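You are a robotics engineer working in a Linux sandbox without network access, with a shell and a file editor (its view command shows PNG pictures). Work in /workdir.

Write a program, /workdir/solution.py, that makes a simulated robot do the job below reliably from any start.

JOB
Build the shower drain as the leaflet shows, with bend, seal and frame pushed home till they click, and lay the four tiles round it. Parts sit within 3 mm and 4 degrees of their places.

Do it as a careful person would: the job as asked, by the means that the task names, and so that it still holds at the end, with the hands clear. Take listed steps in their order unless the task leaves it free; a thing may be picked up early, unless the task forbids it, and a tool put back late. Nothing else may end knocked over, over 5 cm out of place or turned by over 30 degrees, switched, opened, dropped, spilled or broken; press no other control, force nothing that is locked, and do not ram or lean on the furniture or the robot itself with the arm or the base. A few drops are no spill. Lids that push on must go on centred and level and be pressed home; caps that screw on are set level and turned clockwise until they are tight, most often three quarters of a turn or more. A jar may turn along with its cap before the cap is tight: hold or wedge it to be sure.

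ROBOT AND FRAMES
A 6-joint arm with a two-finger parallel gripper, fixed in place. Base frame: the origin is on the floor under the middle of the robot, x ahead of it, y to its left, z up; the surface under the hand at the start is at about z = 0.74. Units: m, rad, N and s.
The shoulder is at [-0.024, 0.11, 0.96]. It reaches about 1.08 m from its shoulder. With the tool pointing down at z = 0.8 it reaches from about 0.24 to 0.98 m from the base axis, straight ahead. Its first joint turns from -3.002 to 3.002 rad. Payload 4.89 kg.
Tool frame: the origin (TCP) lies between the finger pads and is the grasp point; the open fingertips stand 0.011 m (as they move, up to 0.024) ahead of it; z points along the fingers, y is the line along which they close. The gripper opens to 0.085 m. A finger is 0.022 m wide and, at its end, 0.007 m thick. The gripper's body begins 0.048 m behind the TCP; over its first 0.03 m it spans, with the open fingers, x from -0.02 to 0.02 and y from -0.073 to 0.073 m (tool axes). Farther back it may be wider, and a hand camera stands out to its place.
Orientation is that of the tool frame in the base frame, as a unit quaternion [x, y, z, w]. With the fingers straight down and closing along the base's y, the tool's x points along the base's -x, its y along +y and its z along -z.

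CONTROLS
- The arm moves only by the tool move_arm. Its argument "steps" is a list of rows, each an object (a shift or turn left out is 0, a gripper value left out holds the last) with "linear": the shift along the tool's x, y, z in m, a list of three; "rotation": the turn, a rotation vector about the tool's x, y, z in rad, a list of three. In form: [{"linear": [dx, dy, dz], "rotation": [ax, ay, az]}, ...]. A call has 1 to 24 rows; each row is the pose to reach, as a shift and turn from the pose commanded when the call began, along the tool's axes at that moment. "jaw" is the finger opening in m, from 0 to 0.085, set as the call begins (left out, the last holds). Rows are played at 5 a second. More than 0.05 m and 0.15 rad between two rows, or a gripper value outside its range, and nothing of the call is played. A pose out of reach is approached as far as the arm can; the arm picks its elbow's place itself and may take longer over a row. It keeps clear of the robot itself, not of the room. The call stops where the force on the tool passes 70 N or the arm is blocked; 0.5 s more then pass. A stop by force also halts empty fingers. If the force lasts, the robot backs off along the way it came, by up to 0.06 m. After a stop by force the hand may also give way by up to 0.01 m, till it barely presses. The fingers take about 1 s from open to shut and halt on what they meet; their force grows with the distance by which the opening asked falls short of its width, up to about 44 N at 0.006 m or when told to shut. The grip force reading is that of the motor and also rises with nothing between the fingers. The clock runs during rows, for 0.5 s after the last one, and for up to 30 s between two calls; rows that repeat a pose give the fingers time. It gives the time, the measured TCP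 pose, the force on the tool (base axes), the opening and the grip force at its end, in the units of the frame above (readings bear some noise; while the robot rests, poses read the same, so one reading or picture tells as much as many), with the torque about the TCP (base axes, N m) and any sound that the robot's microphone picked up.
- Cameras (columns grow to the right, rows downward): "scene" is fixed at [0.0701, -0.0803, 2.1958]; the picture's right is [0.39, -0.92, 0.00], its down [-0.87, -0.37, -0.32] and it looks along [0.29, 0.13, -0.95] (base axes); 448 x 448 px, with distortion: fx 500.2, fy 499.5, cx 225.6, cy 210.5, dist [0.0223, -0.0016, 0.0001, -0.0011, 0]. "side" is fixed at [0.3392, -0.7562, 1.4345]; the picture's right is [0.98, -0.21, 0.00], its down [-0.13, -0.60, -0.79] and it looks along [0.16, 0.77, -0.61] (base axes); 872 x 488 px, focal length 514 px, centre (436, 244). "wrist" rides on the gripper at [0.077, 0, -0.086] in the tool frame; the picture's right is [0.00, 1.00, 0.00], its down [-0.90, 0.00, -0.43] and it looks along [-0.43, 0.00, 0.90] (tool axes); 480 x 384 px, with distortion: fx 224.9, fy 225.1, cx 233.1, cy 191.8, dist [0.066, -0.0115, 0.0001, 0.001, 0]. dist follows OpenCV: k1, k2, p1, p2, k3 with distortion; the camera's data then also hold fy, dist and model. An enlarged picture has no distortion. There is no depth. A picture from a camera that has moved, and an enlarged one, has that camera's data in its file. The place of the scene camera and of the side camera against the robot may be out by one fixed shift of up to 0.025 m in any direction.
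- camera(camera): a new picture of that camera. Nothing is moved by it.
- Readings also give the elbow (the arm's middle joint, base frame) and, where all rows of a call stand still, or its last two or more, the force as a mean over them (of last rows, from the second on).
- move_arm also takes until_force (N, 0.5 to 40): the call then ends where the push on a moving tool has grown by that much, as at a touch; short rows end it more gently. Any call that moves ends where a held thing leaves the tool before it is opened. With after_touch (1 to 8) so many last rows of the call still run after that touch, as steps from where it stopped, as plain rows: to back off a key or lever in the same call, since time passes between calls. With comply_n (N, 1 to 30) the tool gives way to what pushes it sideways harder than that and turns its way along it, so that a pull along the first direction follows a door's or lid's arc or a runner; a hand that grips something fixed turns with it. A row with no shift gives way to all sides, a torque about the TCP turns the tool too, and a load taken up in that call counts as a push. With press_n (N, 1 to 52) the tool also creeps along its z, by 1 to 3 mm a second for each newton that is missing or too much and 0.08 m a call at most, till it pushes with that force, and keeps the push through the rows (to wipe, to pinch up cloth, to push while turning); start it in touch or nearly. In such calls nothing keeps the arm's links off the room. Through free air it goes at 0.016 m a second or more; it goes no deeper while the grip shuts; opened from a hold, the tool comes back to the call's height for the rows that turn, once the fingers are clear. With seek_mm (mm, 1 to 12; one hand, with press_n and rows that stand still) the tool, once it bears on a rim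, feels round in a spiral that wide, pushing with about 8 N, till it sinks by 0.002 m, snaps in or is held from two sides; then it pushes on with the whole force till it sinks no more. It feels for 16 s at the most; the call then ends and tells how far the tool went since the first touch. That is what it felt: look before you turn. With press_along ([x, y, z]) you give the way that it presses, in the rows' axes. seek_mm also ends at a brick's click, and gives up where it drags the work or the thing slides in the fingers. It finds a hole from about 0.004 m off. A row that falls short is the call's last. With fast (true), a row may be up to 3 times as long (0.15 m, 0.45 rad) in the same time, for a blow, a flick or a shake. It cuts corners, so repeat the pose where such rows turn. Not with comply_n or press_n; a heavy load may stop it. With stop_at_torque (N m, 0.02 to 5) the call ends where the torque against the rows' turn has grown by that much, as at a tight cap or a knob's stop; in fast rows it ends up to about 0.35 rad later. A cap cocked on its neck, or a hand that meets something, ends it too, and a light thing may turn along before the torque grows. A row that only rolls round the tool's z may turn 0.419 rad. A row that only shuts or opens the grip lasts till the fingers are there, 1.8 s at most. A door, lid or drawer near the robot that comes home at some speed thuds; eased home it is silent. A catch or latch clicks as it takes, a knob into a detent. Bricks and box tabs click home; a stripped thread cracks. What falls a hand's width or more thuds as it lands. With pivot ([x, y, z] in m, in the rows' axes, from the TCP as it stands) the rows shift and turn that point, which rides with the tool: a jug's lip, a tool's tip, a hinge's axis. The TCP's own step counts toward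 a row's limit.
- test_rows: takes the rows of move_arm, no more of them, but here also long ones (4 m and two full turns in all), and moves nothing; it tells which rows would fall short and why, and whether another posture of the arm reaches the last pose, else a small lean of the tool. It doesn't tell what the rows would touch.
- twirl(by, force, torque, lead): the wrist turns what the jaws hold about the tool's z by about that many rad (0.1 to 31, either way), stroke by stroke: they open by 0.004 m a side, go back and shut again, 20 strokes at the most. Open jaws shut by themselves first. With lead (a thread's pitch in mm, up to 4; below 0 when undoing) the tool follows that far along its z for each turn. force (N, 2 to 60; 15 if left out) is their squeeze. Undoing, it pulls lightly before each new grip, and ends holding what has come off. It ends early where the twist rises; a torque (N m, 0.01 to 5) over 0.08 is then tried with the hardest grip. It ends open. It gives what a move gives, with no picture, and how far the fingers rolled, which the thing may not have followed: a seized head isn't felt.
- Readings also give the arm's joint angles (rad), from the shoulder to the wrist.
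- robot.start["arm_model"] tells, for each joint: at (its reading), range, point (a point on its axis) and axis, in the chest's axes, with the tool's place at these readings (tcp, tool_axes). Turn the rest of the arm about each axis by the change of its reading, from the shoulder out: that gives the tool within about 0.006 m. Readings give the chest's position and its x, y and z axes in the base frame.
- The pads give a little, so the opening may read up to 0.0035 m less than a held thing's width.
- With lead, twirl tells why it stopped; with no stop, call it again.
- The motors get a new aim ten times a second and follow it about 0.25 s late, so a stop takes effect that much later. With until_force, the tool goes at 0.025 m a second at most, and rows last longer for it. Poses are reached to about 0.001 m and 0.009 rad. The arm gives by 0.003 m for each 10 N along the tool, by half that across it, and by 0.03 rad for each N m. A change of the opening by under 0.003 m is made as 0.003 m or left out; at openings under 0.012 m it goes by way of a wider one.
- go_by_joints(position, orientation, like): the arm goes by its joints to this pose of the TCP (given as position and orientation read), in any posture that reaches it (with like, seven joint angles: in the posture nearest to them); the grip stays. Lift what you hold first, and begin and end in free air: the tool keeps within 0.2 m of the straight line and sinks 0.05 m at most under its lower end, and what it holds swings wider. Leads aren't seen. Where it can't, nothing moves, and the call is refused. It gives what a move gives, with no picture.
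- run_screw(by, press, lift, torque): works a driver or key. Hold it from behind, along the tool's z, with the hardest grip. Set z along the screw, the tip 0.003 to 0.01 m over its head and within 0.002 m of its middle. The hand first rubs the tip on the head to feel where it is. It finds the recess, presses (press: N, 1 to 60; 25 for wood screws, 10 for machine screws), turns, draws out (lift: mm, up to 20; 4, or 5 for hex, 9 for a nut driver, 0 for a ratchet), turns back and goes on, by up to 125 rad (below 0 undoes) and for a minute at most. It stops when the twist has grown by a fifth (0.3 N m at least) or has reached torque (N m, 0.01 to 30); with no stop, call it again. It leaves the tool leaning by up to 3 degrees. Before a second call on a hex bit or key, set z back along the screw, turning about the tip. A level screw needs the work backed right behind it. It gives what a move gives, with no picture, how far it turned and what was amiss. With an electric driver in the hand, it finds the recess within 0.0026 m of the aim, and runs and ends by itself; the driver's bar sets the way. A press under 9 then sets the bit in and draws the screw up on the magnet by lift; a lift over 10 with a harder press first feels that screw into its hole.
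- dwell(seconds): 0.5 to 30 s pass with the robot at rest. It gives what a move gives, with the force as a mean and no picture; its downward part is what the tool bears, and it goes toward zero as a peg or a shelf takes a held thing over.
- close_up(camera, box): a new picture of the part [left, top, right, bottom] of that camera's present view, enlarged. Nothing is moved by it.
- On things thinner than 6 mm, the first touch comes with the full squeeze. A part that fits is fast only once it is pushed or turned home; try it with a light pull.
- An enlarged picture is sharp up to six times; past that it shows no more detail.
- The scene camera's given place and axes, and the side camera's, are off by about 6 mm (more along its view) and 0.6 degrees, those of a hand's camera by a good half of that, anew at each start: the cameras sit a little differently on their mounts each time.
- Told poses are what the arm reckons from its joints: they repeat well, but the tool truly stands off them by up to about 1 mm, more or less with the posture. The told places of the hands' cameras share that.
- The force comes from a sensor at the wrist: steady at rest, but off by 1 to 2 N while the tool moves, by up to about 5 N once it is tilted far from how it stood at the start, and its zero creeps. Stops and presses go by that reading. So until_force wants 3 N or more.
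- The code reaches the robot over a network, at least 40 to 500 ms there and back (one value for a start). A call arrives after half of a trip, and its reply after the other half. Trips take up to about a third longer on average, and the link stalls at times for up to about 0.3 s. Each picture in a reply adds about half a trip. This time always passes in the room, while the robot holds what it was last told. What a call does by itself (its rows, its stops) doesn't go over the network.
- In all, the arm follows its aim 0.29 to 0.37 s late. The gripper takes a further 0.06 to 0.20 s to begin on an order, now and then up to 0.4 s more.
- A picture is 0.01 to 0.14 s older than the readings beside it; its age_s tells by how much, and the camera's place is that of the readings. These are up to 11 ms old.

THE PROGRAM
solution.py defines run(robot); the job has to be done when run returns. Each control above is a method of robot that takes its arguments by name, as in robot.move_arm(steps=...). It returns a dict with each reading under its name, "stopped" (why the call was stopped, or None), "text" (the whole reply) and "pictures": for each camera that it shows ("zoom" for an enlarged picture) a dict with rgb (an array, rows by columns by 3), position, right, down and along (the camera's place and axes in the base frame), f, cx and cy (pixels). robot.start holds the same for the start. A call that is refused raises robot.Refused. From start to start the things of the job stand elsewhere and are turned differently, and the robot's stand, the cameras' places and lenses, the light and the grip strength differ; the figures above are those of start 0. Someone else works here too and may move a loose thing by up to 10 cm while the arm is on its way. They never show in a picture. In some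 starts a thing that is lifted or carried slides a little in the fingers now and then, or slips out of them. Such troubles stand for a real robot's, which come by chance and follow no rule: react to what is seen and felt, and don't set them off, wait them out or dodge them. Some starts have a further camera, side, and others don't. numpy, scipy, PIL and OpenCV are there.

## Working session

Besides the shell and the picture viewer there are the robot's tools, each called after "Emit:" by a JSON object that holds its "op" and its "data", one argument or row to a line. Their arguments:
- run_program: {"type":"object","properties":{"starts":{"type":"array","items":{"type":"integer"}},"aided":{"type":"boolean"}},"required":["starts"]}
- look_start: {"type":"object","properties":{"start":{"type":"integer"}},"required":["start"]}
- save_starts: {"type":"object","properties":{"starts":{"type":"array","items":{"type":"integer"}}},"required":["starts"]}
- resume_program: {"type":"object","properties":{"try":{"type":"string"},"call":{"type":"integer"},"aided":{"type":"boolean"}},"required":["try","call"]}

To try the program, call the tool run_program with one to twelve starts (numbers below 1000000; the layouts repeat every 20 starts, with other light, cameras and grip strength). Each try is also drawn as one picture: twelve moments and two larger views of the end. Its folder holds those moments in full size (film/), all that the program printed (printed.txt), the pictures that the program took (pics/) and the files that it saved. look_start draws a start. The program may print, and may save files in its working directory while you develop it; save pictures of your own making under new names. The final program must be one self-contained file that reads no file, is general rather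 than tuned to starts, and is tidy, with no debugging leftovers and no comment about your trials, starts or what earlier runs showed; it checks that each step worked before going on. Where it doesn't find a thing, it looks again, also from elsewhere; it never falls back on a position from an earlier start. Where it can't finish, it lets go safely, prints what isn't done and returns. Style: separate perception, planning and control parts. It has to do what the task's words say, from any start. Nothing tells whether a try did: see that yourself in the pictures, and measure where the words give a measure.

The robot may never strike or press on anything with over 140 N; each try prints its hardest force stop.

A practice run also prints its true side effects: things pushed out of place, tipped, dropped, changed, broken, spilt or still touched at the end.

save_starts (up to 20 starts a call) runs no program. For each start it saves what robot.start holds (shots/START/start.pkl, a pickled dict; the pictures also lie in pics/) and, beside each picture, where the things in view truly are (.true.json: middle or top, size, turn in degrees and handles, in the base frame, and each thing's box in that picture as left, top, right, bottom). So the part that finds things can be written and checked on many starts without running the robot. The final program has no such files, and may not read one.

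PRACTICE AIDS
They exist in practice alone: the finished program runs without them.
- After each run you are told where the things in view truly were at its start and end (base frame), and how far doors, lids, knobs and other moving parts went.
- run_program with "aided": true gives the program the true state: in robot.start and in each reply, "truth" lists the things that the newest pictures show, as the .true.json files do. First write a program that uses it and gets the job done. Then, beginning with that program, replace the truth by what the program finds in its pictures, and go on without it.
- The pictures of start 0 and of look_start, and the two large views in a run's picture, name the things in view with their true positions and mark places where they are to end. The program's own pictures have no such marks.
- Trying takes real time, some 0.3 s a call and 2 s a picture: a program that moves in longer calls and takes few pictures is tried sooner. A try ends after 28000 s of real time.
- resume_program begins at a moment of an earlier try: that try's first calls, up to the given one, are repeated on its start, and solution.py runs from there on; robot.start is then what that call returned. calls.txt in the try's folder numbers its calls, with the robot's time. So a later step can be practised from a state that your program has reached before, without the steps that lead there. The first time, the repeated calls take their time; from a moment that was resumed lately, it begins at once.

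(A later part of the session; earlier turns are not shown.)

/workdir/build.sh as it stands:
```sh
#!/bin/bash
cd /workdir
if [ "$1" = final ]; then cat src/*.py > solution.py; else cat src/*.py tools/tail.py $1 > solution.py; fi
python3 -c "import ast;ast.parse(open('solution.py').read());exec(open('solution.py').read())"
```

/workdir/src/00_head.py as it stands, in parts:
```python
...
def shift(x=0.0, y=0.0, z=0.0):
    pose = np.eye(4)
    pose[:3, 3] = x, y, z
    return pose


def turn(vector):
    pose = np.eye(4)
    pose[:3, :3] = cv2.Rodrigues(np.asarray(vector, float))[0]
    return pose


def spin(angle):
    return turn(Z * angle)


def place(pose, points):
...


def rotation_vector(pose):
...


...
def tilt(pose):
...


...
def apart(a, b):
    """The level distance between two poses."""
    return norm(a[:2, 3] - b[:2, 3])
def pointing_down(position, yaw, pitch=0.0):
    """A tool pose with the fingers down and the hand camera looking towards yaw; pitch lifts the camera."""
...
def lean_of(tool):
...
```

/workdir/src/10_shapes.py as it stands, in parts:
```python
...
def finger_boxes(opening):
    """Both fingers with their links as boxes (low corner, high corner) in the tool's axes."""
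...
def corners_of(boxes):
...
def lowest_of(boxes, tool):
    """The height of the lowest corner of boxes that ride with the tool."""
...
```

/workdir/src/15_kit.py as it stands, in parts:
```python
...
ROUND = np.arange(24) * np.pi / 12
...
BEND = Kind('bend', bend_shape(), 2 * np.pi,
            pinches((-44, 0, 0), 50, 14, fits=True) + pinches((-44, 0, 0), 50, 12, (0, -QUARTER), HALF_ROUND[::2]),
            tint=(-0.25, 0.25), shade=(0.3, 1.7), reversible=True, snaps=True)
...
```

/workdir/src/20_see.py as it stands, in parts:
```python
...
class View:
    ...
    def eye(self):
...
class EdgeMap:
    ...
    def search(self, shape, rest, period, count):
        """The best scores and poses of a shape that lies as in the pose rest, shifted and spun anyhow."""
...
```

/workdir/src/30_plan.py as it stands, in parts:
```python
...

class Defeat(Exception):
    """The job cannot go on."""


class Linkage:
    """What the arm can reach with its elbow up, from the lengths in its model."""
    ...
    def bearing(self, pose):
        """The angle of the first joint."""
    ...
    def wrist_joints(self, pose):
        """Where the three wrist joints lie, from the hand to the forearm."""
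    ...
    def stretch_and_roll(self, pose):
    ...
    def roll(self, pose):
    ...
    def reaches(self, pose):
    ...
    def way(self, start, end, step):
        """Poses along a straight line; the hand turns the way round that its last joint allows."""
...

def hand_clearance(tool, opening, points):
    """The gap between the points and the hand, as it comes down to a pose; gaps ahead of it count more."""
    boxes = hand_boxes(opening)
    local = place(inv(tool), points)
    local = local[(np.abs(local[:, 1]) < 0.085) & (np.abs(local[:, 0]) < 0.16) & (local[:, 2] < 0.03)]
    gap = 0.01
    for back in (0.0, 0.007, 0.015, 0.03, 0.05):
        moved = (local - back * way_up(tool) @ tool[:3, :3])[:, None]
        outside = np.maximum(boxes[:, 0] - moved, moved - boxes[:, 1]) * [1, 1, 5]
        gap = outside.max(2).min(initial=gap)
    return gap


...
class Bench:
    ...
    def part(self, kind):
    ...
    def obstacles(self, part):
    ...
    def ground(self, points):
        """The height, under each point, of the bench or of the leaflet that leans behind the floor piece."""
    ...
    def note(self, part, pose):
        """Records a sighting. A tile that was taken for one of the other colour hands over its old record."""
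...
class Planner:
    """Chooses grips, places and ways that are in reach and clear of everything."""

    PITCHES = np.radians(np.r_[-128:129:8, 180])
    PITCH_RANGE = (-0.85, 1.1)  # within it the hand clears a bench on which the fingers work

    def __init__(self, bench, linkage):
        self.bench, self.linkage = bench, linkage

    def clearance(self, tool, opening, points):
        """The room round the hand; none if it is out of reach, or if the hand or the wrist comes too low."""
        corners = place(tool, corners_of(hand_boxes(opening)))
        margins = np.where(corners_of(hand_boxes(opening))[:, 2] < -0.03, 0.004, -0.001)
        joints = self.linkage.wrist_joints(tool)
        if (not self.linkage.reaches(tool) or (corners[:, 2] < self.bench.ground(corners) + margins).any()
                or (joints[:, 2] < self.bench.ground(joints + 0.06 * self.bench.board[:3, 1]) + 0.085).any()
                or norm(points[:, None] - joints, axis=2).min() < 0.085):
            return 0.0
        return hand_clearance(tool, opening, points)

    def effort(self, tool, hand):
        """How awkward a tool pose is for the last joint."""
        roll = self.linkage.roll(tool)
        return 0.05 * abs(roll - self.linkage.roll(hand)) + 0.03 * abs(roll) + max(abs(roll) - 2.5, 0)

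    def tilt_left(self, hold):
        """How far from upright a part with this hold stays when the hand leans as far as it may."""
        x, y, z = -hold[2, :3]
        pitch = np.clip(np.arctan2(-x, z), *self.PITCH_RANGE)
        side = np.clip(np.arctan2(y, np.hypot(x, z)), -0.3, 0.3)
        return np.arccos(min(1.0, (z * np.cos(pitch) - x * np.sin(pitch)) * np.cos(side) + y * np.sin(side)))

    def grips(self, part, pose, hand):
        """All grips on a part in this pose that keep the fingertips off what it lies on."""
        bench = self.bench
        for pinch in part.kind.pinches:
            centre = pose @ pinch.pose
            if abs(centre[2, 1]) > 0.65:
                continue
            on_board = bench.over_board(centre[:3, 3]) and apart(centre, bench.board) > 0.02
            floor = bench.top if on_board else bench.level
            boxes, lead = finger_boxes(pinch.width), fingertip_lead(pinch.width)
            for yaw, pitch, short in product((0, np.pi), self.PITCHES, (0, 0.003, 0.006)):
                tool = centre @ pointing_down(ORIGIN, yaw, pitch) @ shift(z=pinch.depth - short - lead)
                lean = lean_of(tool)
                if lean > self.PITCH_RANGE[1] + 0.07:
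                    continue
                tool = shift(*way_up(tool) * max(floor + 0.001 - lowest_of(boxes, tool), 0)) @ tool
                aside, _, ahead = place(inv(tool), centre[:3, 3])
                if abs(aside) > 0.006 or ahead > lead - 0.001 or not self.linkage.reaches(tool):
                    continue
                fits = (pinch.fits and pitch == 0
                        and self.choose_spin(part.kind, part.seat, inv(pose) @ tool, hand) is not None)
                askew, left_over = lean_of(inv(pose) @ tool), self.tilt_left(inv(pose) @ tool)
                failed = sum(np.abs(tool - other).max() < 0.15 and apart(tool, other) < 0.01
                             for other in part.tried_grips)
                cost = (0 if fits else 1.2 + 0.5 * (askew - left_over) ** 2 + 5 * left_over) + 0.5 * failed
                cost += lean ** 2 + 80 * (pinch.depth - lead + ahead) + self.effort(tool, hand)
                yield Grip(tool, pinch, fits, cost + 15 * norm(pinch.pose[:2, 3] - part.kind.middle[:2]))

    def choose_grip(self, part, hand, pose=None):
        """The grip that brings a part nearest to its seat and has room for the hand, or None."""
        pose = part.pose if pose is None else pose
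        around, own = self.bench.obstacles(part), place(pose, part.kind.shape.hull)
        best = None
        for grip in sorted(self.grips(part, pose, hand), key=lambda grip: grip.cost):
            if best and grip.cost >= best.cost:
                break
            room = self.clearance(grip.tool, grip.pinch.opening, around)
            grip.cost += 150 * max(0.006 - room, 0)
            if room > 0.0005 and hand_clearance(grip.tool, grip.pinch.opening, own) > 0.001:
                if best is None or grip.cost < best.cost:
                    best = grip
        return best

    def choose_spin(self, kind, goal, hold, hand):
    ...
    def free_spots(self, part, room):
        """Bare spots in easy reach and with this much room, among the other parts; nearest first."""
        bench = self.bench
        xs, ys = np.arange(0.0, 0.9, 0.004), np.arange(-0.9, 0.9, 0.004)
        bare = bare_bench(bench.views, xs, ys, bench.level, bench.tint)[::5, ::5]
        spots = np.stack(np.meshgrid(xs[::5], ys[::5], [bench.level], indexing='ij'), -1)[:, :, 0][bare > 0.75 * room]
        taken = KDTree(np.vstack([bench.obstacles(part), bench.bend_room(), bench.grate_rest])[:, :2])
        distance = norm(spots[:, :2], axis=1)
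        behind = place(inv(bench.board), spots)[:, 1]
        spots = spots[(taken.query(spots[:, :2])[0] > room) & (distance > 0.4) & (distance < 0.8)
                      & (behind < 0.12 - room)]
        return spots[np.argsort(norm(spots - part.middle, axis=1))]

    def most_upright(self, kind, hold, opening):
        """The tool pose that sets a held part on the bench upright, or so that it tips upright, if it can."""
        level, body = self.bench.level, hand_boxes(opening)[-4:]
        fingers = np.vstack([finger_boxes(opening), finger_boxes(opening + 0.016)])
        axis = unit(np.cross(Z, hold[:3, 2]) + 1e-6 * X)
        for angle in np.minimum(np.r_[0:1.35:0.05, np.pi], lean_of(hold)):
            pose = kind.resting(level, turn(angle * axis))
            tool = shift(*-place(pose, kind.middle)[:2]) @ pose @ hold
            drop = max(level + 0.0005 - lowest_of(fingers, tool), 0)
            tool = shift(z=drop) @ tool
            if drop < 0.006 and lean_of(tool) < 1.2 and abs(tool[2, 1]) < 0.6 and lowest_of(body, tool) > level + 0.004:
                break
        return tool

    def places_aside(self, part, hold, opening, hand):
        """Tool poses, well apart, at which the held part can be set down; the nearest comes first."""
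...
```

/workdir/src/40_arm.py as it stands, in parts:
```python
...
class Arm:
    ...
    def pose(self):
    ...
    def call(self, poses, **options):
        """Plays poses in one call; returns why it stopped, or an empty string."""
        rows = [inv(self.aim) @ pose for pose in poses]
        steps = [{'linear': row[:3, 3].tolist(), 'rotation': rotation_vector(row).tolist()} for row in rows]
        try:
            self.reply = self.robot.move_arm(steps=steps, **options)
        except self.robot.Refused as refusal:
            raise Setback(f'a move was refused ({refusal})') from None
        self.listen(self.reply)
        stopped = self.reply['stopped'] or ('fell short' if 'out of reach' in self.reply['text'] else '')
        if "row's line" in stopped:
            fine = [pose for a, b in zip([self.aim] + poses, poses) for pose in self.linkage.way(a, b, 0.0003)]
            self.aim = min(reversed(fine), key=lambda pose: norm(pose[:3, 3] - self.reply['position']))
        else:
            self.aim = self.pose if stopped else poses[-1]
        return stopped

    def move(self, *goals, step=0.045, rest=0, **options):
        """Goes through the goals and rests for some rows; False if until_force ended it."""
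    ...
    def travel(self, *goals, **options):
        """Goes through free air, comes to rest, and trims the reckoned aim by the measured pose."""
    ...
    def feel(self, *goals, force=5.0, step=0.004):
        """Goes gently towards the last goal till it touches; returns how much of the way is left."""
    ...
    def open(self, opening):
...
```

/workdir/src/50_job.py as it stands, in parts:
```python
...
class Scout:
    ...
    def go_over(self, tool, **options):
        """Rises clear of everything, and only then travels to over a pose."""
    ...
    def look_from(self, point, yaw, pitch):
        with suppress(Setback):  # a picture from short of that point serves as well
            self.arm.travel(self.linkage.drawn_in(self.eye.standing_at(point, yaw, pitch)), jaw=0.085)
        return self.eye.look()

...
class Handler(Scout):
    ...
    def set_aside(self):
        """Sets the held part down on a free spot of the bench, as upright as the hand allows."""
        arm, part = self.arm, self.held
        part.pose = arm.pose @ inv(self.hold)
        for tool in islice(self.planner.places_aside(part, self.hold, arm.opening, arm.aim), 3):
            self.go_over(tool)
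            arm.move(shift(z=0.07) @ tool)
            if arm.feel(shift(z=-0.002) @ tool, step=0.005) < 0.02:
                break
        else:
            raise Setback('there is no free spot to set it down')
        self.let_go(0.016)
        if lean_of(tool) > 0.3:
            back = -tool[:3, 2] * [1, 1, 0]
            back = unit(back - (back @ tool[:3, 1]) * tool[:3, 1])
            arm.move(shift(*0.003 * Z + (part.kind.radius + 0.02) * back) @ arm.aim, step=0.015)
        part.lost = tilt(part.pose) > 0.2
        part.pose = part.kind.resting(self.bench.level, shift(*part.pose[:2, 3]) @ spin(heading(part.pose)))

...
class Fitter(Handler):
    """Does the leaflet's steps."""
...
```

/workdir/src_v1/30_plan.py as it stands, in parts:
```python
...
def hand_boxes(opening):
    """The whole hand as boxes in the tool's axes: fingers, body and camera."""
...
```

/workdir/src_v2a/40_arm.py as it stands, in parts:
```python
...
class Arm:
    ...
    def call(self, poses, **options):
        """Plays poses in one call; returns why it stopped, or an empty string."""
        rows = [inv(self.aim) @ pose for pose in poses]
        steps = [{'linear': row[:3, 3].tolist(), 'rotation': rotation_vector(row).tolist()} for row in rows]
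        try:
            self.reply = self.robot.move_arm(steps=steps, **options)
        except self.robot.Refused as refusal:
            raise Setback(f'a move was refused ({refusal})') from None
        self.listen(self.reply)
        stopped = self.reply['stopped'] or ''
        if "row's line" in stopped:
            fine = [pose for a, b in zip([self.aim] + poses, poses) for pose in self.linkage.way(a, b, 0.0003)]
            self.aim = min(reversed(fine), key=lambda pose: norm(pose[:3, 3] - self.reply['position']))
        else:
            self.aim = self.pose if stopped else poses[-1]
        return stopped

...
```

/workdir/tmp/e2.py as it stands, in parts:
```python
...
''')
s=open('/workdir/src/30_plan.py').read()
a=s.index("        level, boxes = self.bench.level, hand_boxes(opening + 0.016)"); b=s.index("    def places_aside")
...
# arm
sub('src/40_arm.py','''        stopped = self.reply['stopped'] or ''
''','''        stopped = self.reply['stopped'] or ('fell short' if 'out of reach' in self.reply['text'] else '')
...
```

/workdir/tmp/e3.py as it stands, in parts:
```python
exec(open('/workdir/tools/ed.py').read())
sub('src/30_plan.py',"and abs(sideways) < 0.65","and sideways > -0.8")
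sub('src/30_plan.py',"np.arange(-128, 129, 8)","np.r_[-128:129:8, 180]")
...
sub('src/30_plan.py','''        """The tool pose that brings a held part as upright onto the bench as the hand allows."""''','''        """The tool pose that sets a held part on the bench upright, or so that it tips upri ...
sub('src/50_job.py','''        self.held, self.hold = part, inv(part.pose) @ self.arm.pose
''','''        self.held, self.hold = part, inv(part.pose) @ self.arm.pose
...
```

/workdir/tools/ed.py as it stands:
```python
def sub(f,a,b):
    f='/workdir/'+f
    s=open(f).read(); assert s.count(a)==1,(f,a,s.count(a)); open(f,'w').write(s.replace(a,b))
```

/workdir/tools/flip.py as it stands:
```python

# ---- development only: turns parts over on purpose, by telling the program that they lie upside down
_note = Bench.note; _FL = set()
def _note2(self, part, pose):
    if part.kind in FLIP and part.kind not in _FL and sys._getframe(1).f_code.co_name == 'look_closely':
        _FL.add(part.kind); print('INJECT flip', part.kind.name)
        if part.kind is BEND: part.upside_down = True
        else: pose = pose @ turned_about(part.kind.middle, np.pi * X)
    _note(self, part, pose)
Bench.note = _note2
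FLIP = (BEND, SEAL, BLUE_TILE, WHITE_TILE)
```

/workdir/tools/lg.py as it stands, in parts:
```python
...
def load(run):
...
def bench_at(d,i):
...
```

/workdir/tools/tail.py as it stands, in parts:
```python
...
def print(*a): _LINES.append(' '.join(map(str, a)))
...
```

```bash
cd /workdir && for s in 17 18 19; do grep -v "touch$\|take_stock\|SHORT\|raised\|^bend: the\|measure_board" runs/018_start$s/log.txt | cut -c1-170 | grep bend | head -n 12; echo; done; cat > tmp/m.py <<'E'
exec(open('/workdir/tools/lg.py').read())
for run,i in (('018_start19',22),):
    d=load(run); b,pl,part=bench_at(d,i); l=d['log'][i]; part.upside_down=True; b.note(part,l['result'])
    g=pl.choose_grip(part,l['tool'])
    hold=inv(part.pose)@g.tool; u=pl.most_upright(part.kind,hold,g.pinch.width)
    print(hold,u,np.degrees(lean_of(u)),np.degrees(tilt(u@inv(hold))))
    sp=pl.free_spots(part,part.kind.radius+0.035); print(len(sp))
    for a in ROUND[::3]:
        t=shift(*sp[0,:2])@spin(a)@u; print(pl.linkage.reaches(t),pl.linkage.wrist_joints(t)[:,2]-b.level,pl.clearance(t,0.066,b.obstacles(part)))
E
python3 tmp/m.py
```

```text
 126.2 #57 p22 look_closely bend 0.90 (502.6 570.8 765.8 h-99.8 t0.0) [0.9, 0.9, 0.23] [([0.503, 0.572, 0.765], 35.0, 90)]
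INJECT flip bend
 139.3 #62 p22 grasp bend  NOFIT cost 9.42 lean 60 roll -0.37 w50.0
 157.7 #70 p22 set_aside bend  (380.4 600.9 765.8 h149.8 t0.0) True
 166.4 #77 p25 spot bend 0.89 (397.7 557.4 765.8 h141.3 t0.0) [0.89, 0.89, 0.89] [([0.398, 0.559, 0.765], 96.0, 90)]
 174.7 #81 p27 measure bend 0.88 (397.9 557.6 765.9 h141.3 t0.0) [0.88, 0.88] [([0.398, 0.559, 0.765], 96.0, 90)]
 183.8 #85 p27 grasp bend  fits cost 0.53 lean 0 roll 1.68 w49.7
 195.1 #90 p28 check_hold bend moved [-1.8 -0.   0. ] [-0.2  0.  -0.1] [0.73, 0.72, 0.67] w49.7 [ 0.6472 -0.1779  0.8802] [([0.647, -0.177, 0.879], -136.0, 90)]
 206.7 #94 p29 check_hold bend moved [-0.2 -0.4 -0. ] [0. 0. 0.] [0.69, 0.66, 0.59] w49.7 [ 0.6474 -0.1838  0.7766] [([0.647, -0.183, 0.776], -38.0, 90)]
 219.6   #97 push_bend_home [0.63, -0.1071, 0.7847] F[-3.1, -50.5, -3.2] w49.7/46  
 226.7   #99 push_bend_home [0.6301, -0.106, 0.7844] F[-2.1, -52.2, -1.1] w49.7/46  
 243.9 #107 p29 set_aside bend  (296.1 -386.7 765.8 h-120.2 t0.0) False

 104.7 #45 p21 look_closely bend 0.88 (567.7 514.0 766.0 h-63.4 t0.0) [0.88, 0.88, 0.58] [([0.567, 0.513, 0.765], 71.0, 90)]
INJECT flip bend
 116.1 #49 p21 grasp bend  NOFIT cost 9.41 lean 60 roll 0.80 w49.9
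 133.8 #56 p21 set_aside bend  (341.9 291.0 765.9 h-180.0 t0.0) True
 143.7 #63 p24 spot bend 0.86 (368.7 255.5 766.0 h-170.6 t0.0) [0.86, 0.86, 0.68] [([0.368, 0.254, 0.765], 144.0, 90)]
 152.9 #67 p26 measure bend 0.85 (368.8 255.1 766.1 h-170.6 t0.0) [0.87, 0.85] [([0.368, 0.254, 0.765], 144.0, 90)]
 164.5 #71 p26 grasp bend  fits cost 0.55 lean 0 roll -0.22 w49.9
 171.8 #75 p27 check_hold bend moved [ 0.2 -0.1  0.2] [ 1.1 -0.  -0.4] [0.88] w49.9 [ 0.7491 -0.2411  0.8815] [([0.749, -0.242, 0.88], -19.0, 90)]
 178.7 #79 p28 check_hold bend moved [ 0.   0.1 -0. ] [-0.4 -0.  -0. ] [0.86] w49.7 [ 0.7494 -0.2332  0.7775] [([0.749, -0.234, 0.776], -17.0, 89)]
 187.3   #82 push_bend_home [0.7313, -0.1598, 0.7847] F[2.1, -51.5, -2.8] w49.7/44  
 194.7   #84 push_bend_home [0.731, -0.1581, 0.7856] F[-1.2, -53.1, -1.4] w49.7/44  
 213.1 #92 p28 set_aside bend  (396.3 -227.1 765.9 h-120.2 t0.0) False

 134.6 #58 p22 look_closely bend 0.89 (592.2 551.0 765.6 h-58.4 t0.0) [0.89, 0.88, 0.58] [([0.592, 0.55, 0.765], 77.0, 90)]
INJECT flip bend
 147.3 #62 p22 grasp bend  NOFIT cost 9.83 lean 48 roll -0.27 w50.0
Stopping: the bend could not be fitted
Not done: bend, seal, frame, trap cup, dip tube, sieve, grate, blue tile, blue tile, white tile, white tile

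[[ 0.766  -0.     -0.6428 -0.0344]
 [ 0.3214  0.866   0.383  -0.0069]
 [ 0.5567 -0.5     0.6634 -0.0119]
 [ 0.      0.      0.      1.    ]] [[ 0.0219  0.6684 -0.7435 -0.006 ]
 [ 0.7648  0.4678  0.443  -0.0309]
 [ 0.6439 -0.5784 -0.5009  0.7803]
 [ 0.      0.      0.      1.    ]] 59.94103817883742 71.6197243913529
138
True [0.161  0.2334 0.2334] 0.0
True [0.161  0.2466 0.2466] 0.0
False [0.161  0.2466 0.2466] 0.0
True [0.161  0.2343 0.2343] 0.0
False [0.161  0.1589 0.1589] 0.0
True [0.161  0.0809 0.0809] 0.0
True [0.161  0.0769 0.0769] 0.0
True [0.161  0.1454 0.1454] 0.0
```

```bash
cd /workdir; cat > tmp/x3.py <<'E'
def build(self):
    arm=self.arm; STATE['job']=self; rng=np.random.default_rng(0); out=[]
    arm.travel(pointing_down((0.55,0,1.1),0))
    while len(out)<700:
        r=rng.uniform(0.3,0.9) if len(out)%2 else rng.uniform(0.28,0.55); az=rng.uniform(-0.9,0.9)
        pitch=rng.choice([rng.uniform(-0.85,1.2),rng.uniform(0.8,1.2),0],p=[.45,.4,.15])
        P=pointing_down((r*np.cos(az),r*np.sin(az),rng.choice([0.765,0.8,0.9,0.97])),rng.uniform(-np.pi,np.pi),pitch)@turn(X*rng.choice([0,rng.uniform(-.5,.5)]))
        if not self.linkage.reaches(P) or self.linkage.wrist_joints(P)[:,2].min()<0.825: continue
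        W=self.linkage.way(arm.aim,P,0.1); W=W[::-1][::1+len(W)//10][::-1]
        rows=[inv(arm.aim)@p for p in W]
        try: t=self.eye.robot.r.test_rows(steps=[{'linear': row[:3, 3].tolist(), 'rotation': rotation_vector(row).tolist()} for row in rows])['text']
        except Exception as e: t='refused '+str(e)
        out.append((P,W,t))
    pickle.dump(out,open('reach.pkl','wb'))
Fitter.build=build
E
bash build.sh tmp/x3.py
```

```text
(no output)
```

Emit:
{"op": "run_program", "data": {
  "starts": [19],
  "aided": true
}}

```text
start 19: the program ran to its end; ended at 219 s after 702 calls; force stops 0; side effects: none; picture: runs/019_start19/film.png
truly, at the start (base frame, m): trap cup middle [0.827, -0.197, 0.772], turned -143.0 degrees; dip tube middle [0.474, -0.123, 0.761], turned 122.0 degrees; hair sieve middle [0.704, -0.359, 0.746], turned 98.0 degrees; drain grate middle [0.548, -0.345, 0.76], turned -106.0 degrees; blue floor tile middle [0.837, 0.476, 0.745], turned 179.0 degrees; white floor tile middle [0.671, 0.294, 0.745], turned -1.0 degrees; blue floor tile middle [0.589, 0.19, 0.745], turned 33.0 degrees; white floor tile middle [0.653, 0.401, 0.745], turned 1.0 degrees; waste bend middle [0.592, 0.55, 0.765], turned 77.0 degrees; lip seal middle [0.537, 0.001, 0.746], turned 159.0 degrees; drain frame middle [0.666, -0.182, 0.76], turned -78.0 degrees
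truly, at the end (base frame, m): trap cup middle [0.827, -0.197, 0.772], turned -143.0 degrees; dip tube middle [0.474, -0.123, 0.761], turned 122.0 degrees; hair sieve middle [0.704, -0.359, 0.746], turned 98.0 degrees; drain grate middle [0.548, -0.345, 0.76], turned -106.0 degrees; blue floor tile middle [0.837, 0.476, 0.745], turned 179.0 degrees; white floor tile middle [0.671, 0.294, 0.745], turned -1.0 degrees; blue floor tile middle [0.589, 0.19, 0.745], turned 33.0 degrees; white floor tile middle [0.653, 0.401, 0.745], turned 1.0 degrees; waste bend middle [0.592, 0.55, 0.765], turned 77.0 degrees; lip seal middle [0.537, 0.001, 0.746], turned 159.0 degrees; drain frame middle [0.666, -0.182, 0.76], turned -78.0 degrees
Not done: all steps
```

```bash
cd /workdir && cat > tmp/m.py <<'E'
exec(open('/workdir/tools/lg.py').read())
import re,collections
out=pickle.load(open('runs/019_start19/reach.pkl','rb')); L=Linkage(pickle.load(open('runs/018_start19/log.pkl','rb'))['start'])
print(collections.Counter(re.sub(r'[\d.,]+| ','',t)[:90] for _,_,t in out).most_common(8))
def feat(P):
    s,r=L.stretch_and_roll(P); j=L.wrist_joints(P); B=spin(L.bearing(P))[:3]
    return [s,r,P[:3,2]@B[:,1],P[:3,2]@B[:,0],(j[1]-L.shoulder)@B[:,0],j[1,2]-L.shoulder[2],P[2,3]]
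ok=np.array([feat(P) for P,W,t in out if 'fall short:' not in t])
bad=np.array([feat(W[int(re.search(r'\(row (\d+)',t)[1])-1]) for P,W,t in out if re.search(r'\(row (\d+)',t)])
np.set_printoptions(precision=2); print(len(ok),len(bad),L.length); print('stretch roll side out wr wz z'); print(bad[np.argsort(bad[:,0])][::1+len(bad)//28])
print(np.histogram(ok[:,0],np.arange(.12,.31,.02))[0],np.histogram(bad[:,0],np.arange(.12,.31,.02))[0])
pickle.dump((ok,bad),open('tmp/reach.pkl','wb'))
E
python3 tmp/m.py
```

```text
[('everyrowisinreach', 625), ("wouldfallshort:row(row:thearmwouldmeettherobot'sbody;shortbymandrad;noclearposturereachest", 38), ('wouldfallshort:row(row:jointatitsend(isattheshoulder);shortbymandrad;anotherpostureofthear', 33), ("wouldfallshort:row(row:thearmwouldmeettherobot'sbody;shortbymandrad;anotherpostureofthearm", 3), ('wouldfallshort:row(row:jointatitsend(isattheshoulder);shortbymandrad;noclearposturereaches', 1)]
625 75 0.8170025564966794
stretch roll side out wr wz z
[[ 0.1  -1.46  0.69  0.32  0.03  0.1   0.94]
 [ 0.13 -0.93  0.39 -0.26  0.09  0.08  0.8 ]
 [ 0.13  1.69 -0.78 -0.02  0.13 -0.01  0.8 ]
 [ 0.14  2.88  0.34 -0.28  0.11  0.09  0.8 ]
 [ 0.14  1.23  0.47  0.14  0.14 -0.    0.77]
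 [ 0.14 -1.62 -0.02  0.39  0.14  0.02  0.8 ]
 [ 0.15 -0.64  0.8  -0.44  0.14 -0.02  0.77]
 [ 0.15  1.89 -0.68  0.26  0.15 -0.01  0.82]
 [ 0.17 -0.27  0.68 -0.5   0.06  0.16  0.92]
 [ 0.2  -2.62  0.44  0.72  0.19  0.06  0.97]
 [ 0.21 -0.31  0.55 -0.67  0.14  0.16  0.92]
 [ 0.22 -2.18 -0.07  0.42  0.19  0.12  0.9 ]
 [ 0.23 -1.   -0.56  0.28  0.14  0.18  0.99]
 [ 0.23 -2.12  0.25 -0.37  0.21  0.09  0.8 ]
 [ 0.25 -1.93  0.12  0.11  0.16  0.19  0.92]
 [ 0.26 -2.71  0.12  0.25  0.26  0.01  0.77]
 [ 0.27 -0.17  0.5  -0.56  0.1   0.25  0.99]
 [ 0.28 -2.91  0.28 -0.58  0.28  0.05  0.77]
 [ 0.32 -2.2  -0.01  0.11  0.18  0.27  1.  ]
 [ 0.34 -2.8   0.05  0.15  0.24  0.23  0.97]
 [ 0.39 -2.34 -0.39 -0.15  0.33  0.2   0.92]
 [ 0.48  2.91  0.09 -0.69  0.41  0.25  0.97]
 [ 0.51 -2.44  0.15  0.77  0.51  0.04  0.93]
 [ 0.54 -2.52 -0.48 -0.49  0.51  0.17  0.9 ]
 [ 0.74  2.76 -0.03  0.06  0.7   0.25  0.97]]
[ 0  5 12 19 17 18 24 27 29] [10 10  2  4  3 10  4  3  3]
```

```bash
cd /workdir && cat > tmp/m.py <<'E'
exec(open('/workdir/tools/lg.py').read())
import re,collections
out=pickle.load(open('runs/019_start19/reach.pkl','rb')); L=Linkage(pickle.load(open('runs/018_start19/log.pkl','rb'))['start'])
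def feat(P):
    s,r=L.stretch_and_roll(P); j=L.wrist_joints(P); B=spin(L.bearing(P))[:3]
    return [s,r,P[:3,2]@B[:,1],P[:3,2]@B[:,0],(j[1]-L.shoulder)@B[:,0],j[1,2]-L.shoulder[2],norm(P[:2,3])]
np.set_printoptions(precision=2)
print(collections.Counter(re.search(r'joint \d',t)[0] for _,_,t in out if 'joint' in t))
n=0
for P,W,t in out:
    if 'joint' in t and n<4: n+=1; print(np.array([L.roll(w) for w in W]),re.search(r'\(row.*?rad',t)[0][:75], np.array(feat(P)))
B=np.array([feat(W[int(re.search(r'\(row (\d+)',t)[1])-1]) for P,W,t in out if 'body' in t]); B=B[np.argsort(B[:,0])]; print(B[B[:,0]>0.16])
E
python3 tmp/m.py
```

```text
Counter({'joint 6': 34})
[0.48 0.78 1.08 1.37 1.67 1.97 2.27 2.58 2.91] (row 9: joint 6 at its end (1 is at the shoulder); short by 0.004 m and 0.3 [ 0.48  2.91  0.09 -0.69  0.41  0.25  0.39]
[ 0.06 -0.26 -0.57 -0.87 -1.17 -1.45 -1.74 -2.02 -2.31 -2.62] (row 9: joint 6 at its end (1 is at the shoulder); short by 0.006 m and 0.7 [ 0.16 -2.62  0.26  0.77  0.15  0.07  0.49]
[ 0.17 -0.14 -0.46 -0.77 -1.08 -1.4  -1.71 -2.03 -2.34 -2.66] (row 9: joint 6 at its end (1 is at the shoulder); short by 0.009 m and 0.8 [ 0.38 -2.66 -0.45 -0.14  0.34  0.17  0.45]
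[ 0.04 -0.3  -0.65 -0.99 -1.32 -1.65 -1.96 -2.27 -2.56] (row 9: joint 6 at its end (1 is at the shoulder); short by 0.005 m and 0.6 [ 0.22 -2.56  0.28 -0.18  0.12  0.19  0.33]
[[ 0.17 -0.39  0.74 -0.13 -0.01  0.17  0.37]
 [ 0.17 -0.27  0.68 -0.5   0.06  0.16  0.35]
 [ 0.19 -0.85  0.86 -0.32  0.17  0.1   0.42]
 [ 0.2  -0.53  0.52 -0.42  0.03  0.2   0.3 ]
 [ 0.2  -1.17  0.76 -0.12 -0.03  0.2   0.37]
 [ 0.21 -0.31  0.55 -0.67  0.14  0.16  0.33]
 [ 0.22 -0.38  0.55 -0.38  0.04  0.21  0.32]
 [ 0.23 -0.58  0.71 -0.61  0.13  0.18  0.35]
 [ 0.23 -1.   -0.56  0.28  0.14  0.18  0.35]
 [ 0.23 -0.33  0.65 -0.63  0.13  0.19  0.35]
 [ 0.23 -0.78  0.58 -0.49  0.17  0.16  0.34]
 [ 0.24 -0.12  0.53 -0.59  0.16  0.18  0.32]
 [ 0.25 -0.28  0.38 -0.74  0.2   0.15  0.3 ]
 [ 0.26  0.16  0.57 -0.43  0.01  0.26  0.32]
 [ 0.27 -0.17  0.5  -0.56  0.1   0.25  0.31]
 [ 0.28  1.73 -0.36  0.31  0.19  0.21  0.41]
 [ 0.28 -2.91  0.28 -0.58  0.28  0.05  0.35]
 [ 0.34 -0.34  0.56 -0.7   0.27  0.2   0.35]]
```

```bash
cd /workdir && cat > tmp/e4.py <<'E'
exec(open('/workdir/tools/ed.py').read())
sub('src/30_plan.py','''class Defeat(Exception):''','''class OutOfReach(Setback):
    """The arm fell short of a pose."""


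class Defeat(Exception):''')
sub('src/40_arm.py','''        stopped = self.reply['stopped'] or ('fell short' if 'out of reach' in self.reply['text'] else '')
''','''        stopped = self.reply['stopped'] or ''
        if 'out of reach' in self.reply['text']:
            self.aim = self.pose
            raise OutOfReach('the arm fell short')
''')
sub('src/50_job.py','''            with suppress(Setback):
                self.go_over(self.eye''','''            with suppress(OutOfReach):
                self.go_over(self.eye''')
sub('src/50_job.py','''arm.opening, arm.aim), 3):
            self.go_over(tool)
            arm.move(shift(z=0.07) @ tool)
            if arm.feel(shift(z=-0.002) @ tool, step=0.005) < 0.02:
                break
''','''arm.opening, arm.aim), 5):
            with suppress(OutOfReach):
                self.go_over(tool)
                arm.move(shift(z=0.07) @ tool)
                if arm.feel(shift(z=-0.002) @ tool, step=0.005) < 0.02:
                    break
''')
sub('src/30_plan.py','''        """How awkward a tool pose is for the last joint."""
        roll = self.linkage.roll(tool)
        return 0.05 * abs(roll - self.linkage.roll(hand)) + 0.03 * abs(roll) + max(abs(roll) - 2.5, 0)
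''','''        """How awkward a tool pose is for the last joint, or for a leaning hand close to the robot."""
        stretch, roll = self.linkage.stretch_and_roll(tool)
        cramped = 6 * lean_of(tool) * max(0.36 - stretch, 0)
        return 0.05 * abs(roll - self.linkage.roll(hand)) + 0.03 * abs(roll) + max(abs(roll) - 2.5, 0) + cramped
''')
sub('src/30_plan.py','''                failed = sum(np.abs(tool - other).max() < 0.15 and apart(tool, other) < 0.01
                             for other in part.tried_grips)
''','''                failed = sum(max(1 - 0.8 * norm(tool - other) - 30 * apart(tool, other), 0)
                             for other in part.tried_grips)
''')
sub('src/30_plan.py','(distance > 0.4) & (distance < 0.8)','(distance > 0.44) & (distance < 0.82)')
sub('src/30_plan.py','''        level, body = self.bench.level, hand_boxes(opening)[-4:]
        fingers = np.vstack([finger_boxes(opening), finger_boxes(opening + 0.016)])
''','''        level = self.bench.level
''')
sub('src/30_plan.py','''            drop = max(level + 0.0005 - lowest_of(fingers, tool), 0)
            tool = shift(z=drop) @ tool
            if drop < 0.006 and lean_of(tool) < 1.2 and abs(tool[2, 1]) < 0.6 and lowest_of(body, tool) > level + 0.004:
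''','''            drop = max(level + 0.0015 - min(underside(tool, opening + play)[:, 2].min() for play in (0, 0.016)), 0)
            tool = shift(z=drop) @ tool
            if drop < 0.003 and lean_of(tool) < 1.2 and abs(tool[2, 1]) < 0.6:
''')
sub('src/30_plan.py','''        corners = place(tool, corners_of(hand_boxes(opening)))
        margins = np.where(corners_of(hand_boxes(opening))[:, 2] < -0.03, 0.004, -0.001)
        joints = self.linkage.wrist_joints(tool)
        if (not self.linkage.reaches(tool) or (corners[:, 2] < self.bench.ground(corners) + margins).any()
''','''        corners, joints = underside(tool, opening), self.linkage.wrist_joints(tool)
        if (not self.linkage.reaches(tool) or (corners[:, 2] < self.bench.ground(corners)).any()
''')
sub('src/30_plan.py','''def hand_clearance(tool''','''def underside(tool, opening):
    """Points that have to stay off the ground; the fingertips may come nearer to it than the rest of the hand."""
    corners = corners_of(hand_boxes(opening))
    return place(tool, corners) + np.where(corners[:, 2:] < -0.03, -0.004, 0.001) * Z


def hand_clearance(tool''')
E
python3 tmp/e4.py && bash build.sh tools/flip.py && cat > tmp/t20.py <<'E'
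exec(open('/workdir/tools/lg.py').read())
for run,i in (('016_start15',38),('016_start11',95),('016_start14',151),('016_start13',99),('016_start14',104),('016_start11',147),('016_start11',21),('018_start19',22),('018_start18',29),('018_start17',37)):
    d=load(run); b,pl,part=bench_at(d,i); l=d['log'][i]; part.upside_down=part.kind is BEND and i!=38; b.note(part,l['result']); t0=time.time()
    g=pl.choose_grip(part,l['tool'])
    if g is None: print(run,'none'); continue
    hold=inv(part.pose)@g.tool; u=pl.most_upright(part.kind,hold,g.pinch.width)
    t=list(islice(pl.places_aside(part,hold,g.pinch.width,g.tool),5))
    print(run,part.kind.name,'t%.0f cost %.1f lean %.0f -> lean %.0f tilt %.0f'%(np.degrees(tilt(part.pose)),g.cost,np.degrees(lean_of(g.tool)),np.degrees(lean_of(u)),np.degrees(tilt(u@inv(hold)))),len(t),round(time.time()-t0))
E
python3 tmp/t20.py
```

```text
016_start15 bend t79 cost 2.6 lean 40 -> lean 48 tilt 0 5 1
016_start11 seal t180 cost 9.6 lean 60 -> lean 54 tilt 66 5 2
016_start14 blue tile t180 cost 10.3 lean 52 -> lean 68 tilt 60 5 0
016_start13 frame t178 cost 8.4 lean 66 -> lean 58 tilt 54 5 1
016_start14 dip tube t180 cost 8.9 lean 52 -> lean 68 tilt 60 5 1
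016_start11 trap cup t86 cost 2.1 lean 38 -> lean 48 tilt 0 5 1
016_start11 bend t180 cost 9.4 lean 60 -> lean 66 tilt 54 5 1
018_start19 bend t180 cost 9.8 lean 48 -> lean 0 tilt 132 5 0
018_start18 bend t180 cost 10.3 lean 43 -> lean 0 tilt 137 5 1
018_start17 bend t180 cost 9.8 lean 48 -> lean 63 tilt 69 5 1
```

```bash
cd /workdir && cat > tmp/e5.py <<'E'
exec(open('/workdir/tools/ed.py').read())
s=open('/workdir/src/30_plan.py').read()
a=s.index("    def tilt_left"); b=s.index("    def grips(self")
open('/workdir/src/30_plan.py','w').write(s[:a]+s[b:])
sub('src/30_plan.py','''    PITCH_RANGE = (-0.85, 1.1)  # within it the hand clears a bench on which the fingers work
''','''    MOST_LEAN = 1.2
''')
sub('src/30_plan.py',"lean > self.PITCH_RANGE[1] + 0.07","lean > self.MOST_LEAN")
sub('src/30_plan.py',"lean_of(tool) < 1.2 and","lean_of(tool) < self.MOST_LEAN and")
sub('src/30_plan.py','''                askew, left_over = lean_of(inv(pose) @ tool), self.tilt_left(inv(pose) @ tool)
''','''                askew = lean_of(inv(pose) @ tool)
''')
sub('src/30_plan.py','''(0 if fits else 1.2 + 0.5 * (askew - left_over) ** 2 + 5 * left_over) + 0.5 * failed''','''(0 if fits else 1.2 + 0.5 * min(askew, self.MOST_LEAN) ** 2) + 0.5 * failed''')
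sub('src/30_plan.py','''            room = self.clearance(grip.tool, grip.pinch.opening, around)
            grip.cost += 150 * max(0.006 - room, 0)
            if room > 0.0005 and hand_clearance(grip.tool, grip.pinch.opening, own) > 0.001:
                if best is None or grip.cost < best.cost:
                    best = grip
        return best
''','''            if not grip.fits:
                hold = inv(pose) @ grip.tool
                grip.cost += 5 * min(tilt(self.most_upright(part.kind, hold, grip.pinch.width) @ inv(hold)), 2)
            if grip.cost < least and (room := self.clearance(grip.tool, grip.pinch.opening, around)) > 0.0005:
                grip.cost += 150 * max(0.006 - room, 0)
                if grip.cost < least and hand_clearance(grip.tool, grip.pinch.opening, own) > 0.001:
                    best, least = grip, grip.cost
        return best
''')
sub('src/30_plan.py','''        best = None
        for grip in sorted''','''        best, least = None, np.inf
        for grip in sorted''')
sub('src/30_plan.py',"            if best and grip.cost >= best.cost:","            if grip.cost >= least:")
E
python3 tmp/e5.py && bash build.sh tools/flip.py && python3 tmp/t20.py
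```

```text
016_start15 bend t79 cost 2.6 lean 40 -> lean 48 tilt 0 5 1
016_start11 seal t180 cost 9.4 lean 60 -> lean 57 tilt 63 5 4
016_start14 blue tile t180 cost 9.0 lean 52 -> lean 68 tilt 60 5 1
016_start13 frame t178 cost 8.0 lean 66 -> lean 60 tilt 52 5 2
016_start14 dip tube t180 cost 8.6 lean 52 -> lean 68 tilt 60 5 3
016_start11 trap cup t86 cost 2.1 lean 38 -> lean 48 tilt 0 5 1
016_start11 bend t180 cost 8.3 lean 60 -> lean 66 tilt 54 5 2
018_start19 bend t180 cost 8.5 lean 52 -> lean 68 tilt 60 5 2
018_start18 bend t180 cost 9.1 lean 52 -> lean 68 tilt 60 5 2
018_start17 bend t180 cost 8.5 lean 52 -> lean 68 tilt 60 5 2
```

Emit:
{"op": "run_program", "data": {
  "starts": [17,18,19],
  "aided": true
}}

```text
start 17: the program ran to its end; ended at 1523 s after 400 calls; force stops 0; side effects: none; picture: runs/020_start17/film.png
truly, at the start (base frame, m): trap cup middle [0.626, -0.397, 0.772], turned 31.0 degrees; dip tube middle [0.708, -0.162, 0.761], turned -4.0 degrees; hair sieve middle [0.391, -0.267, 0.746], turned -118.0 degrees; drain grate middle [0.473, -0.441, 0.76], turned -66.0 degrees; blue floor tile middle [0.432, 0.457, 0.745], turned 180.0 degrees; white floor tile middle [0.512, 0.27, 0.745], turned 6.0 degrees; blue floor tile middle [0.336, 0.029, 0.745], turned -174.0 degrees; white floor tile middle [0.451, 0.371, 0.745], turned -2.0 degrees; waste bend middle [0.503, 0.572, 0.765], turned 35.0 degrees; lip seal middle [0.374, -0.063, 0.746], turned -2.0 degrees; drain frame middle [0.542, -0.275, 0.76], turned 175.0 degrees; grate rest middle [0.473, -0.441, 0.749], turned -66.0 degrees; rose cover middle [0.468, -0.545, 0.745], turned -90.0 degrees
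truly, at the end (base frame, m): trap cup middle [0.626, -0.397, 0.772], turned 31.0 degrees; dip tube middle [0.681, -0.3, 0.761], turned -20.0 degrees; hair sieve middle [0.391, -0.267, 0.746], turned -118.0 degrees; drain grate middle [0.473, -0.441, 0.76], turned -66.0 degrees; blue floor tile middle [0.432, 0.457, 0.745], turned 180.0 degrees; white floor tile middle [0.512, 0.27, 0.745], turned 6.0 degrees; blue floor tile middle [0.336, 0.029, 0.745], turned -174.0 degrees; white floor tile middle [0.451, 0.371, 0.745], turned -2.0 degrees; waste bend middle [0.271, -0.396, 0.765], turned 141.0 degrees; lip seal middle [0.374, -0.063, 0.746], turned -2.0 degrees; drain frame middle [0.542, -0.275, 0.76], turned 175.0 degrees; grate rest middle [0.473, -0.441, 0.749], turned -66.0 degrees; rose cover middle [0.468, -0.545, 0.745], turned -90.0 degrees; keyhole plate middle [0.468, -0.74, 0.744], turned -90.0 degrees; mortise lock middle [0.57, -0.645, 0.771], turned -90.0 degrees; lock rest middle [0.579, -0.645, 0.752], turned -90.0 degrees
truly, parts that move: panel lift winch crank turns from 0 (shut) to 4320 (open) degrees: -0 at the start, -0 to -0 on the way, -0 at the end
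Not done: bend, seal, frame, trap cup, dip tube, sieve, grate, blue tile, blue tile, white tile, white tile

start 18: the program ran to its end; ended at 1318 s after 590 calls; force stops 0; side effects: none; picture: runs/020_start18/film.png
truly, at the start (base frame, m): trap cup middle [0.517, -0.136, 0.772], turned -47.0 degrees; dip tube middle [0.711, -0.369, 0.761], turned 80.0 degrees; hair sieve middle [0.835, -0.282, 0.746], turned 38.0 degrees; drain grate middle [0.629, -0.5, 0.76], turned -88.0 degrees; blue floor tile middle [0.413, 0.458, 0.745], turned -85.0 degrees; white floor tile middle [0.55, 0.187, 0.745], turned -23.0 degrees; blue floor tile middle [0.761, 0.252, 0.745], turned 92.0 degrees; white floor tile middle [0.534, 0.322, 0.745], turned 11.0 degrees; waste bend middle [0.567, 0.513, 0.765], turned 71.0 degrees; lip seal middle [0.511, 0.003, 0.746], turned -88.0 degrees; drain frame middle [0.567, -0.324, 0.76], turned -96.0 degrees
truly, at the end (base frame, m): trap cup middle [0.73, -0.024, 0.792], turned -35.0 degrees; dip tube middle [0.73, -0.023, 0.792], turned 114.0 degrees; hair sieve middle [0.73, -0.024, 0.819], turned 54.0 degrees; drain grate middle [0.731, -0.024, 0.83], turned -91.0 degrees; blue floor tile middle [0.809, -0.05, 0.827], turned 90.0 degrees; white floor tile middle [0.757, 0.056, 0.827], turned 0.0 degrees; blue floor tile middle [0.652, 0.004, 0.827], turned 90.0 degrees; white floor tile middle [0.704, -0.101, 0.827], turned 0.0 degrees; waste bend middle [0.747, -0.199, 0.776], turned 175.0 degrees; lip seal middle [0.73, -0.023, 0.816], turned -92.0 degrees; drain frame middle [0.73, -0.023, 0.812], turned -91.0 degrees; shower drain leaflet middle [1.008, 0.052, 0.873], turned -92.0 degrees
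truly, parts that move: panel lift winch crank turns from 0 (shut) to 4320 (open) degrees: -0 at the start, -0 to -0 on the way, -0 at the end
The drain is built and the tiles are laid.

start 19: the program ran to its end; ended at 1417 s after 635 calls; force stops 0; side effects: none; picture: runs/020_start19/film.png
truly, at the start (base frame, m): trap cup middle [0.827, -0.197, 0.772], turned -143.0 degrees; dip tube middle [0.474, -0.123, 0.761], turned 122.0 degrees; hair sieve middle [0.704, -0.359, 0.746], turned 98.0 degrees; drain grate middle [0.548, -0.345, 0.76], turned -106.0 degrees; blue floor tile middle [0.837, 0.476, 0.745], turned 179.0 degrees; white floor tile middle [0.671, 0.294, 0.745], turned -1.0 degrees; blue floor tile middle [0.589, 0.19, 0.745], turned 33.0 degrees; white floor tile middle [0.653, 0.401, 0.745], turned 1.0 degrees; waste bend middle [0.592, 0.55, 0.765], turned 77.0 degrees; lip seal middle [0.537, 0.001, 0.746], turned 159.0 degrees; drain frame middle [0.666, -0.182, 0.76], turned -78.0 degrees
truly, at the end (base frame, m): trap cup middle [0.781, 0.027, 0.792], turned -121.0 degrees; dip tube middle [0.78, 0.026, 0.792], turned 153.0 degrees; hair sieve middle [0.78, 0.027, 0.819], turned 127.0 degrees; drain grate middle [0.78, 0.027, 0.83], turned -90.0 degrees; blue floor tile middle [0.702, 0.053, 0.827], turned 90.0 degrees; white floor tile middle [0.754, -0.051, 0.827], turned 0.0 degrees; blue floor tile middle [0.859, -0.001, 0.827], turned 90.0 degrees; white floor tile middle [0.807, 0.107, 0.827], turned 0.0 degrees; waste bend middle [0.797, -0.149, 0.776], turned -81.0 degrees; lip seal middle [0.78, 0.027, 0.816], turned 23.0 degrees; drain frame middle [0.78, 0.027, 0.812], turned 0.0 degrees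; shower drain leaflet middle [1.03, 0.005, 0.873], turned -90.0 degrees
truly, parts that move: panel lift winch crank turns from 0 (shut) to 4320 (open) degrees: -0 at the start, -0 to -0 on the way, -0 at the end
The drain is built and the tiles are laid.
```

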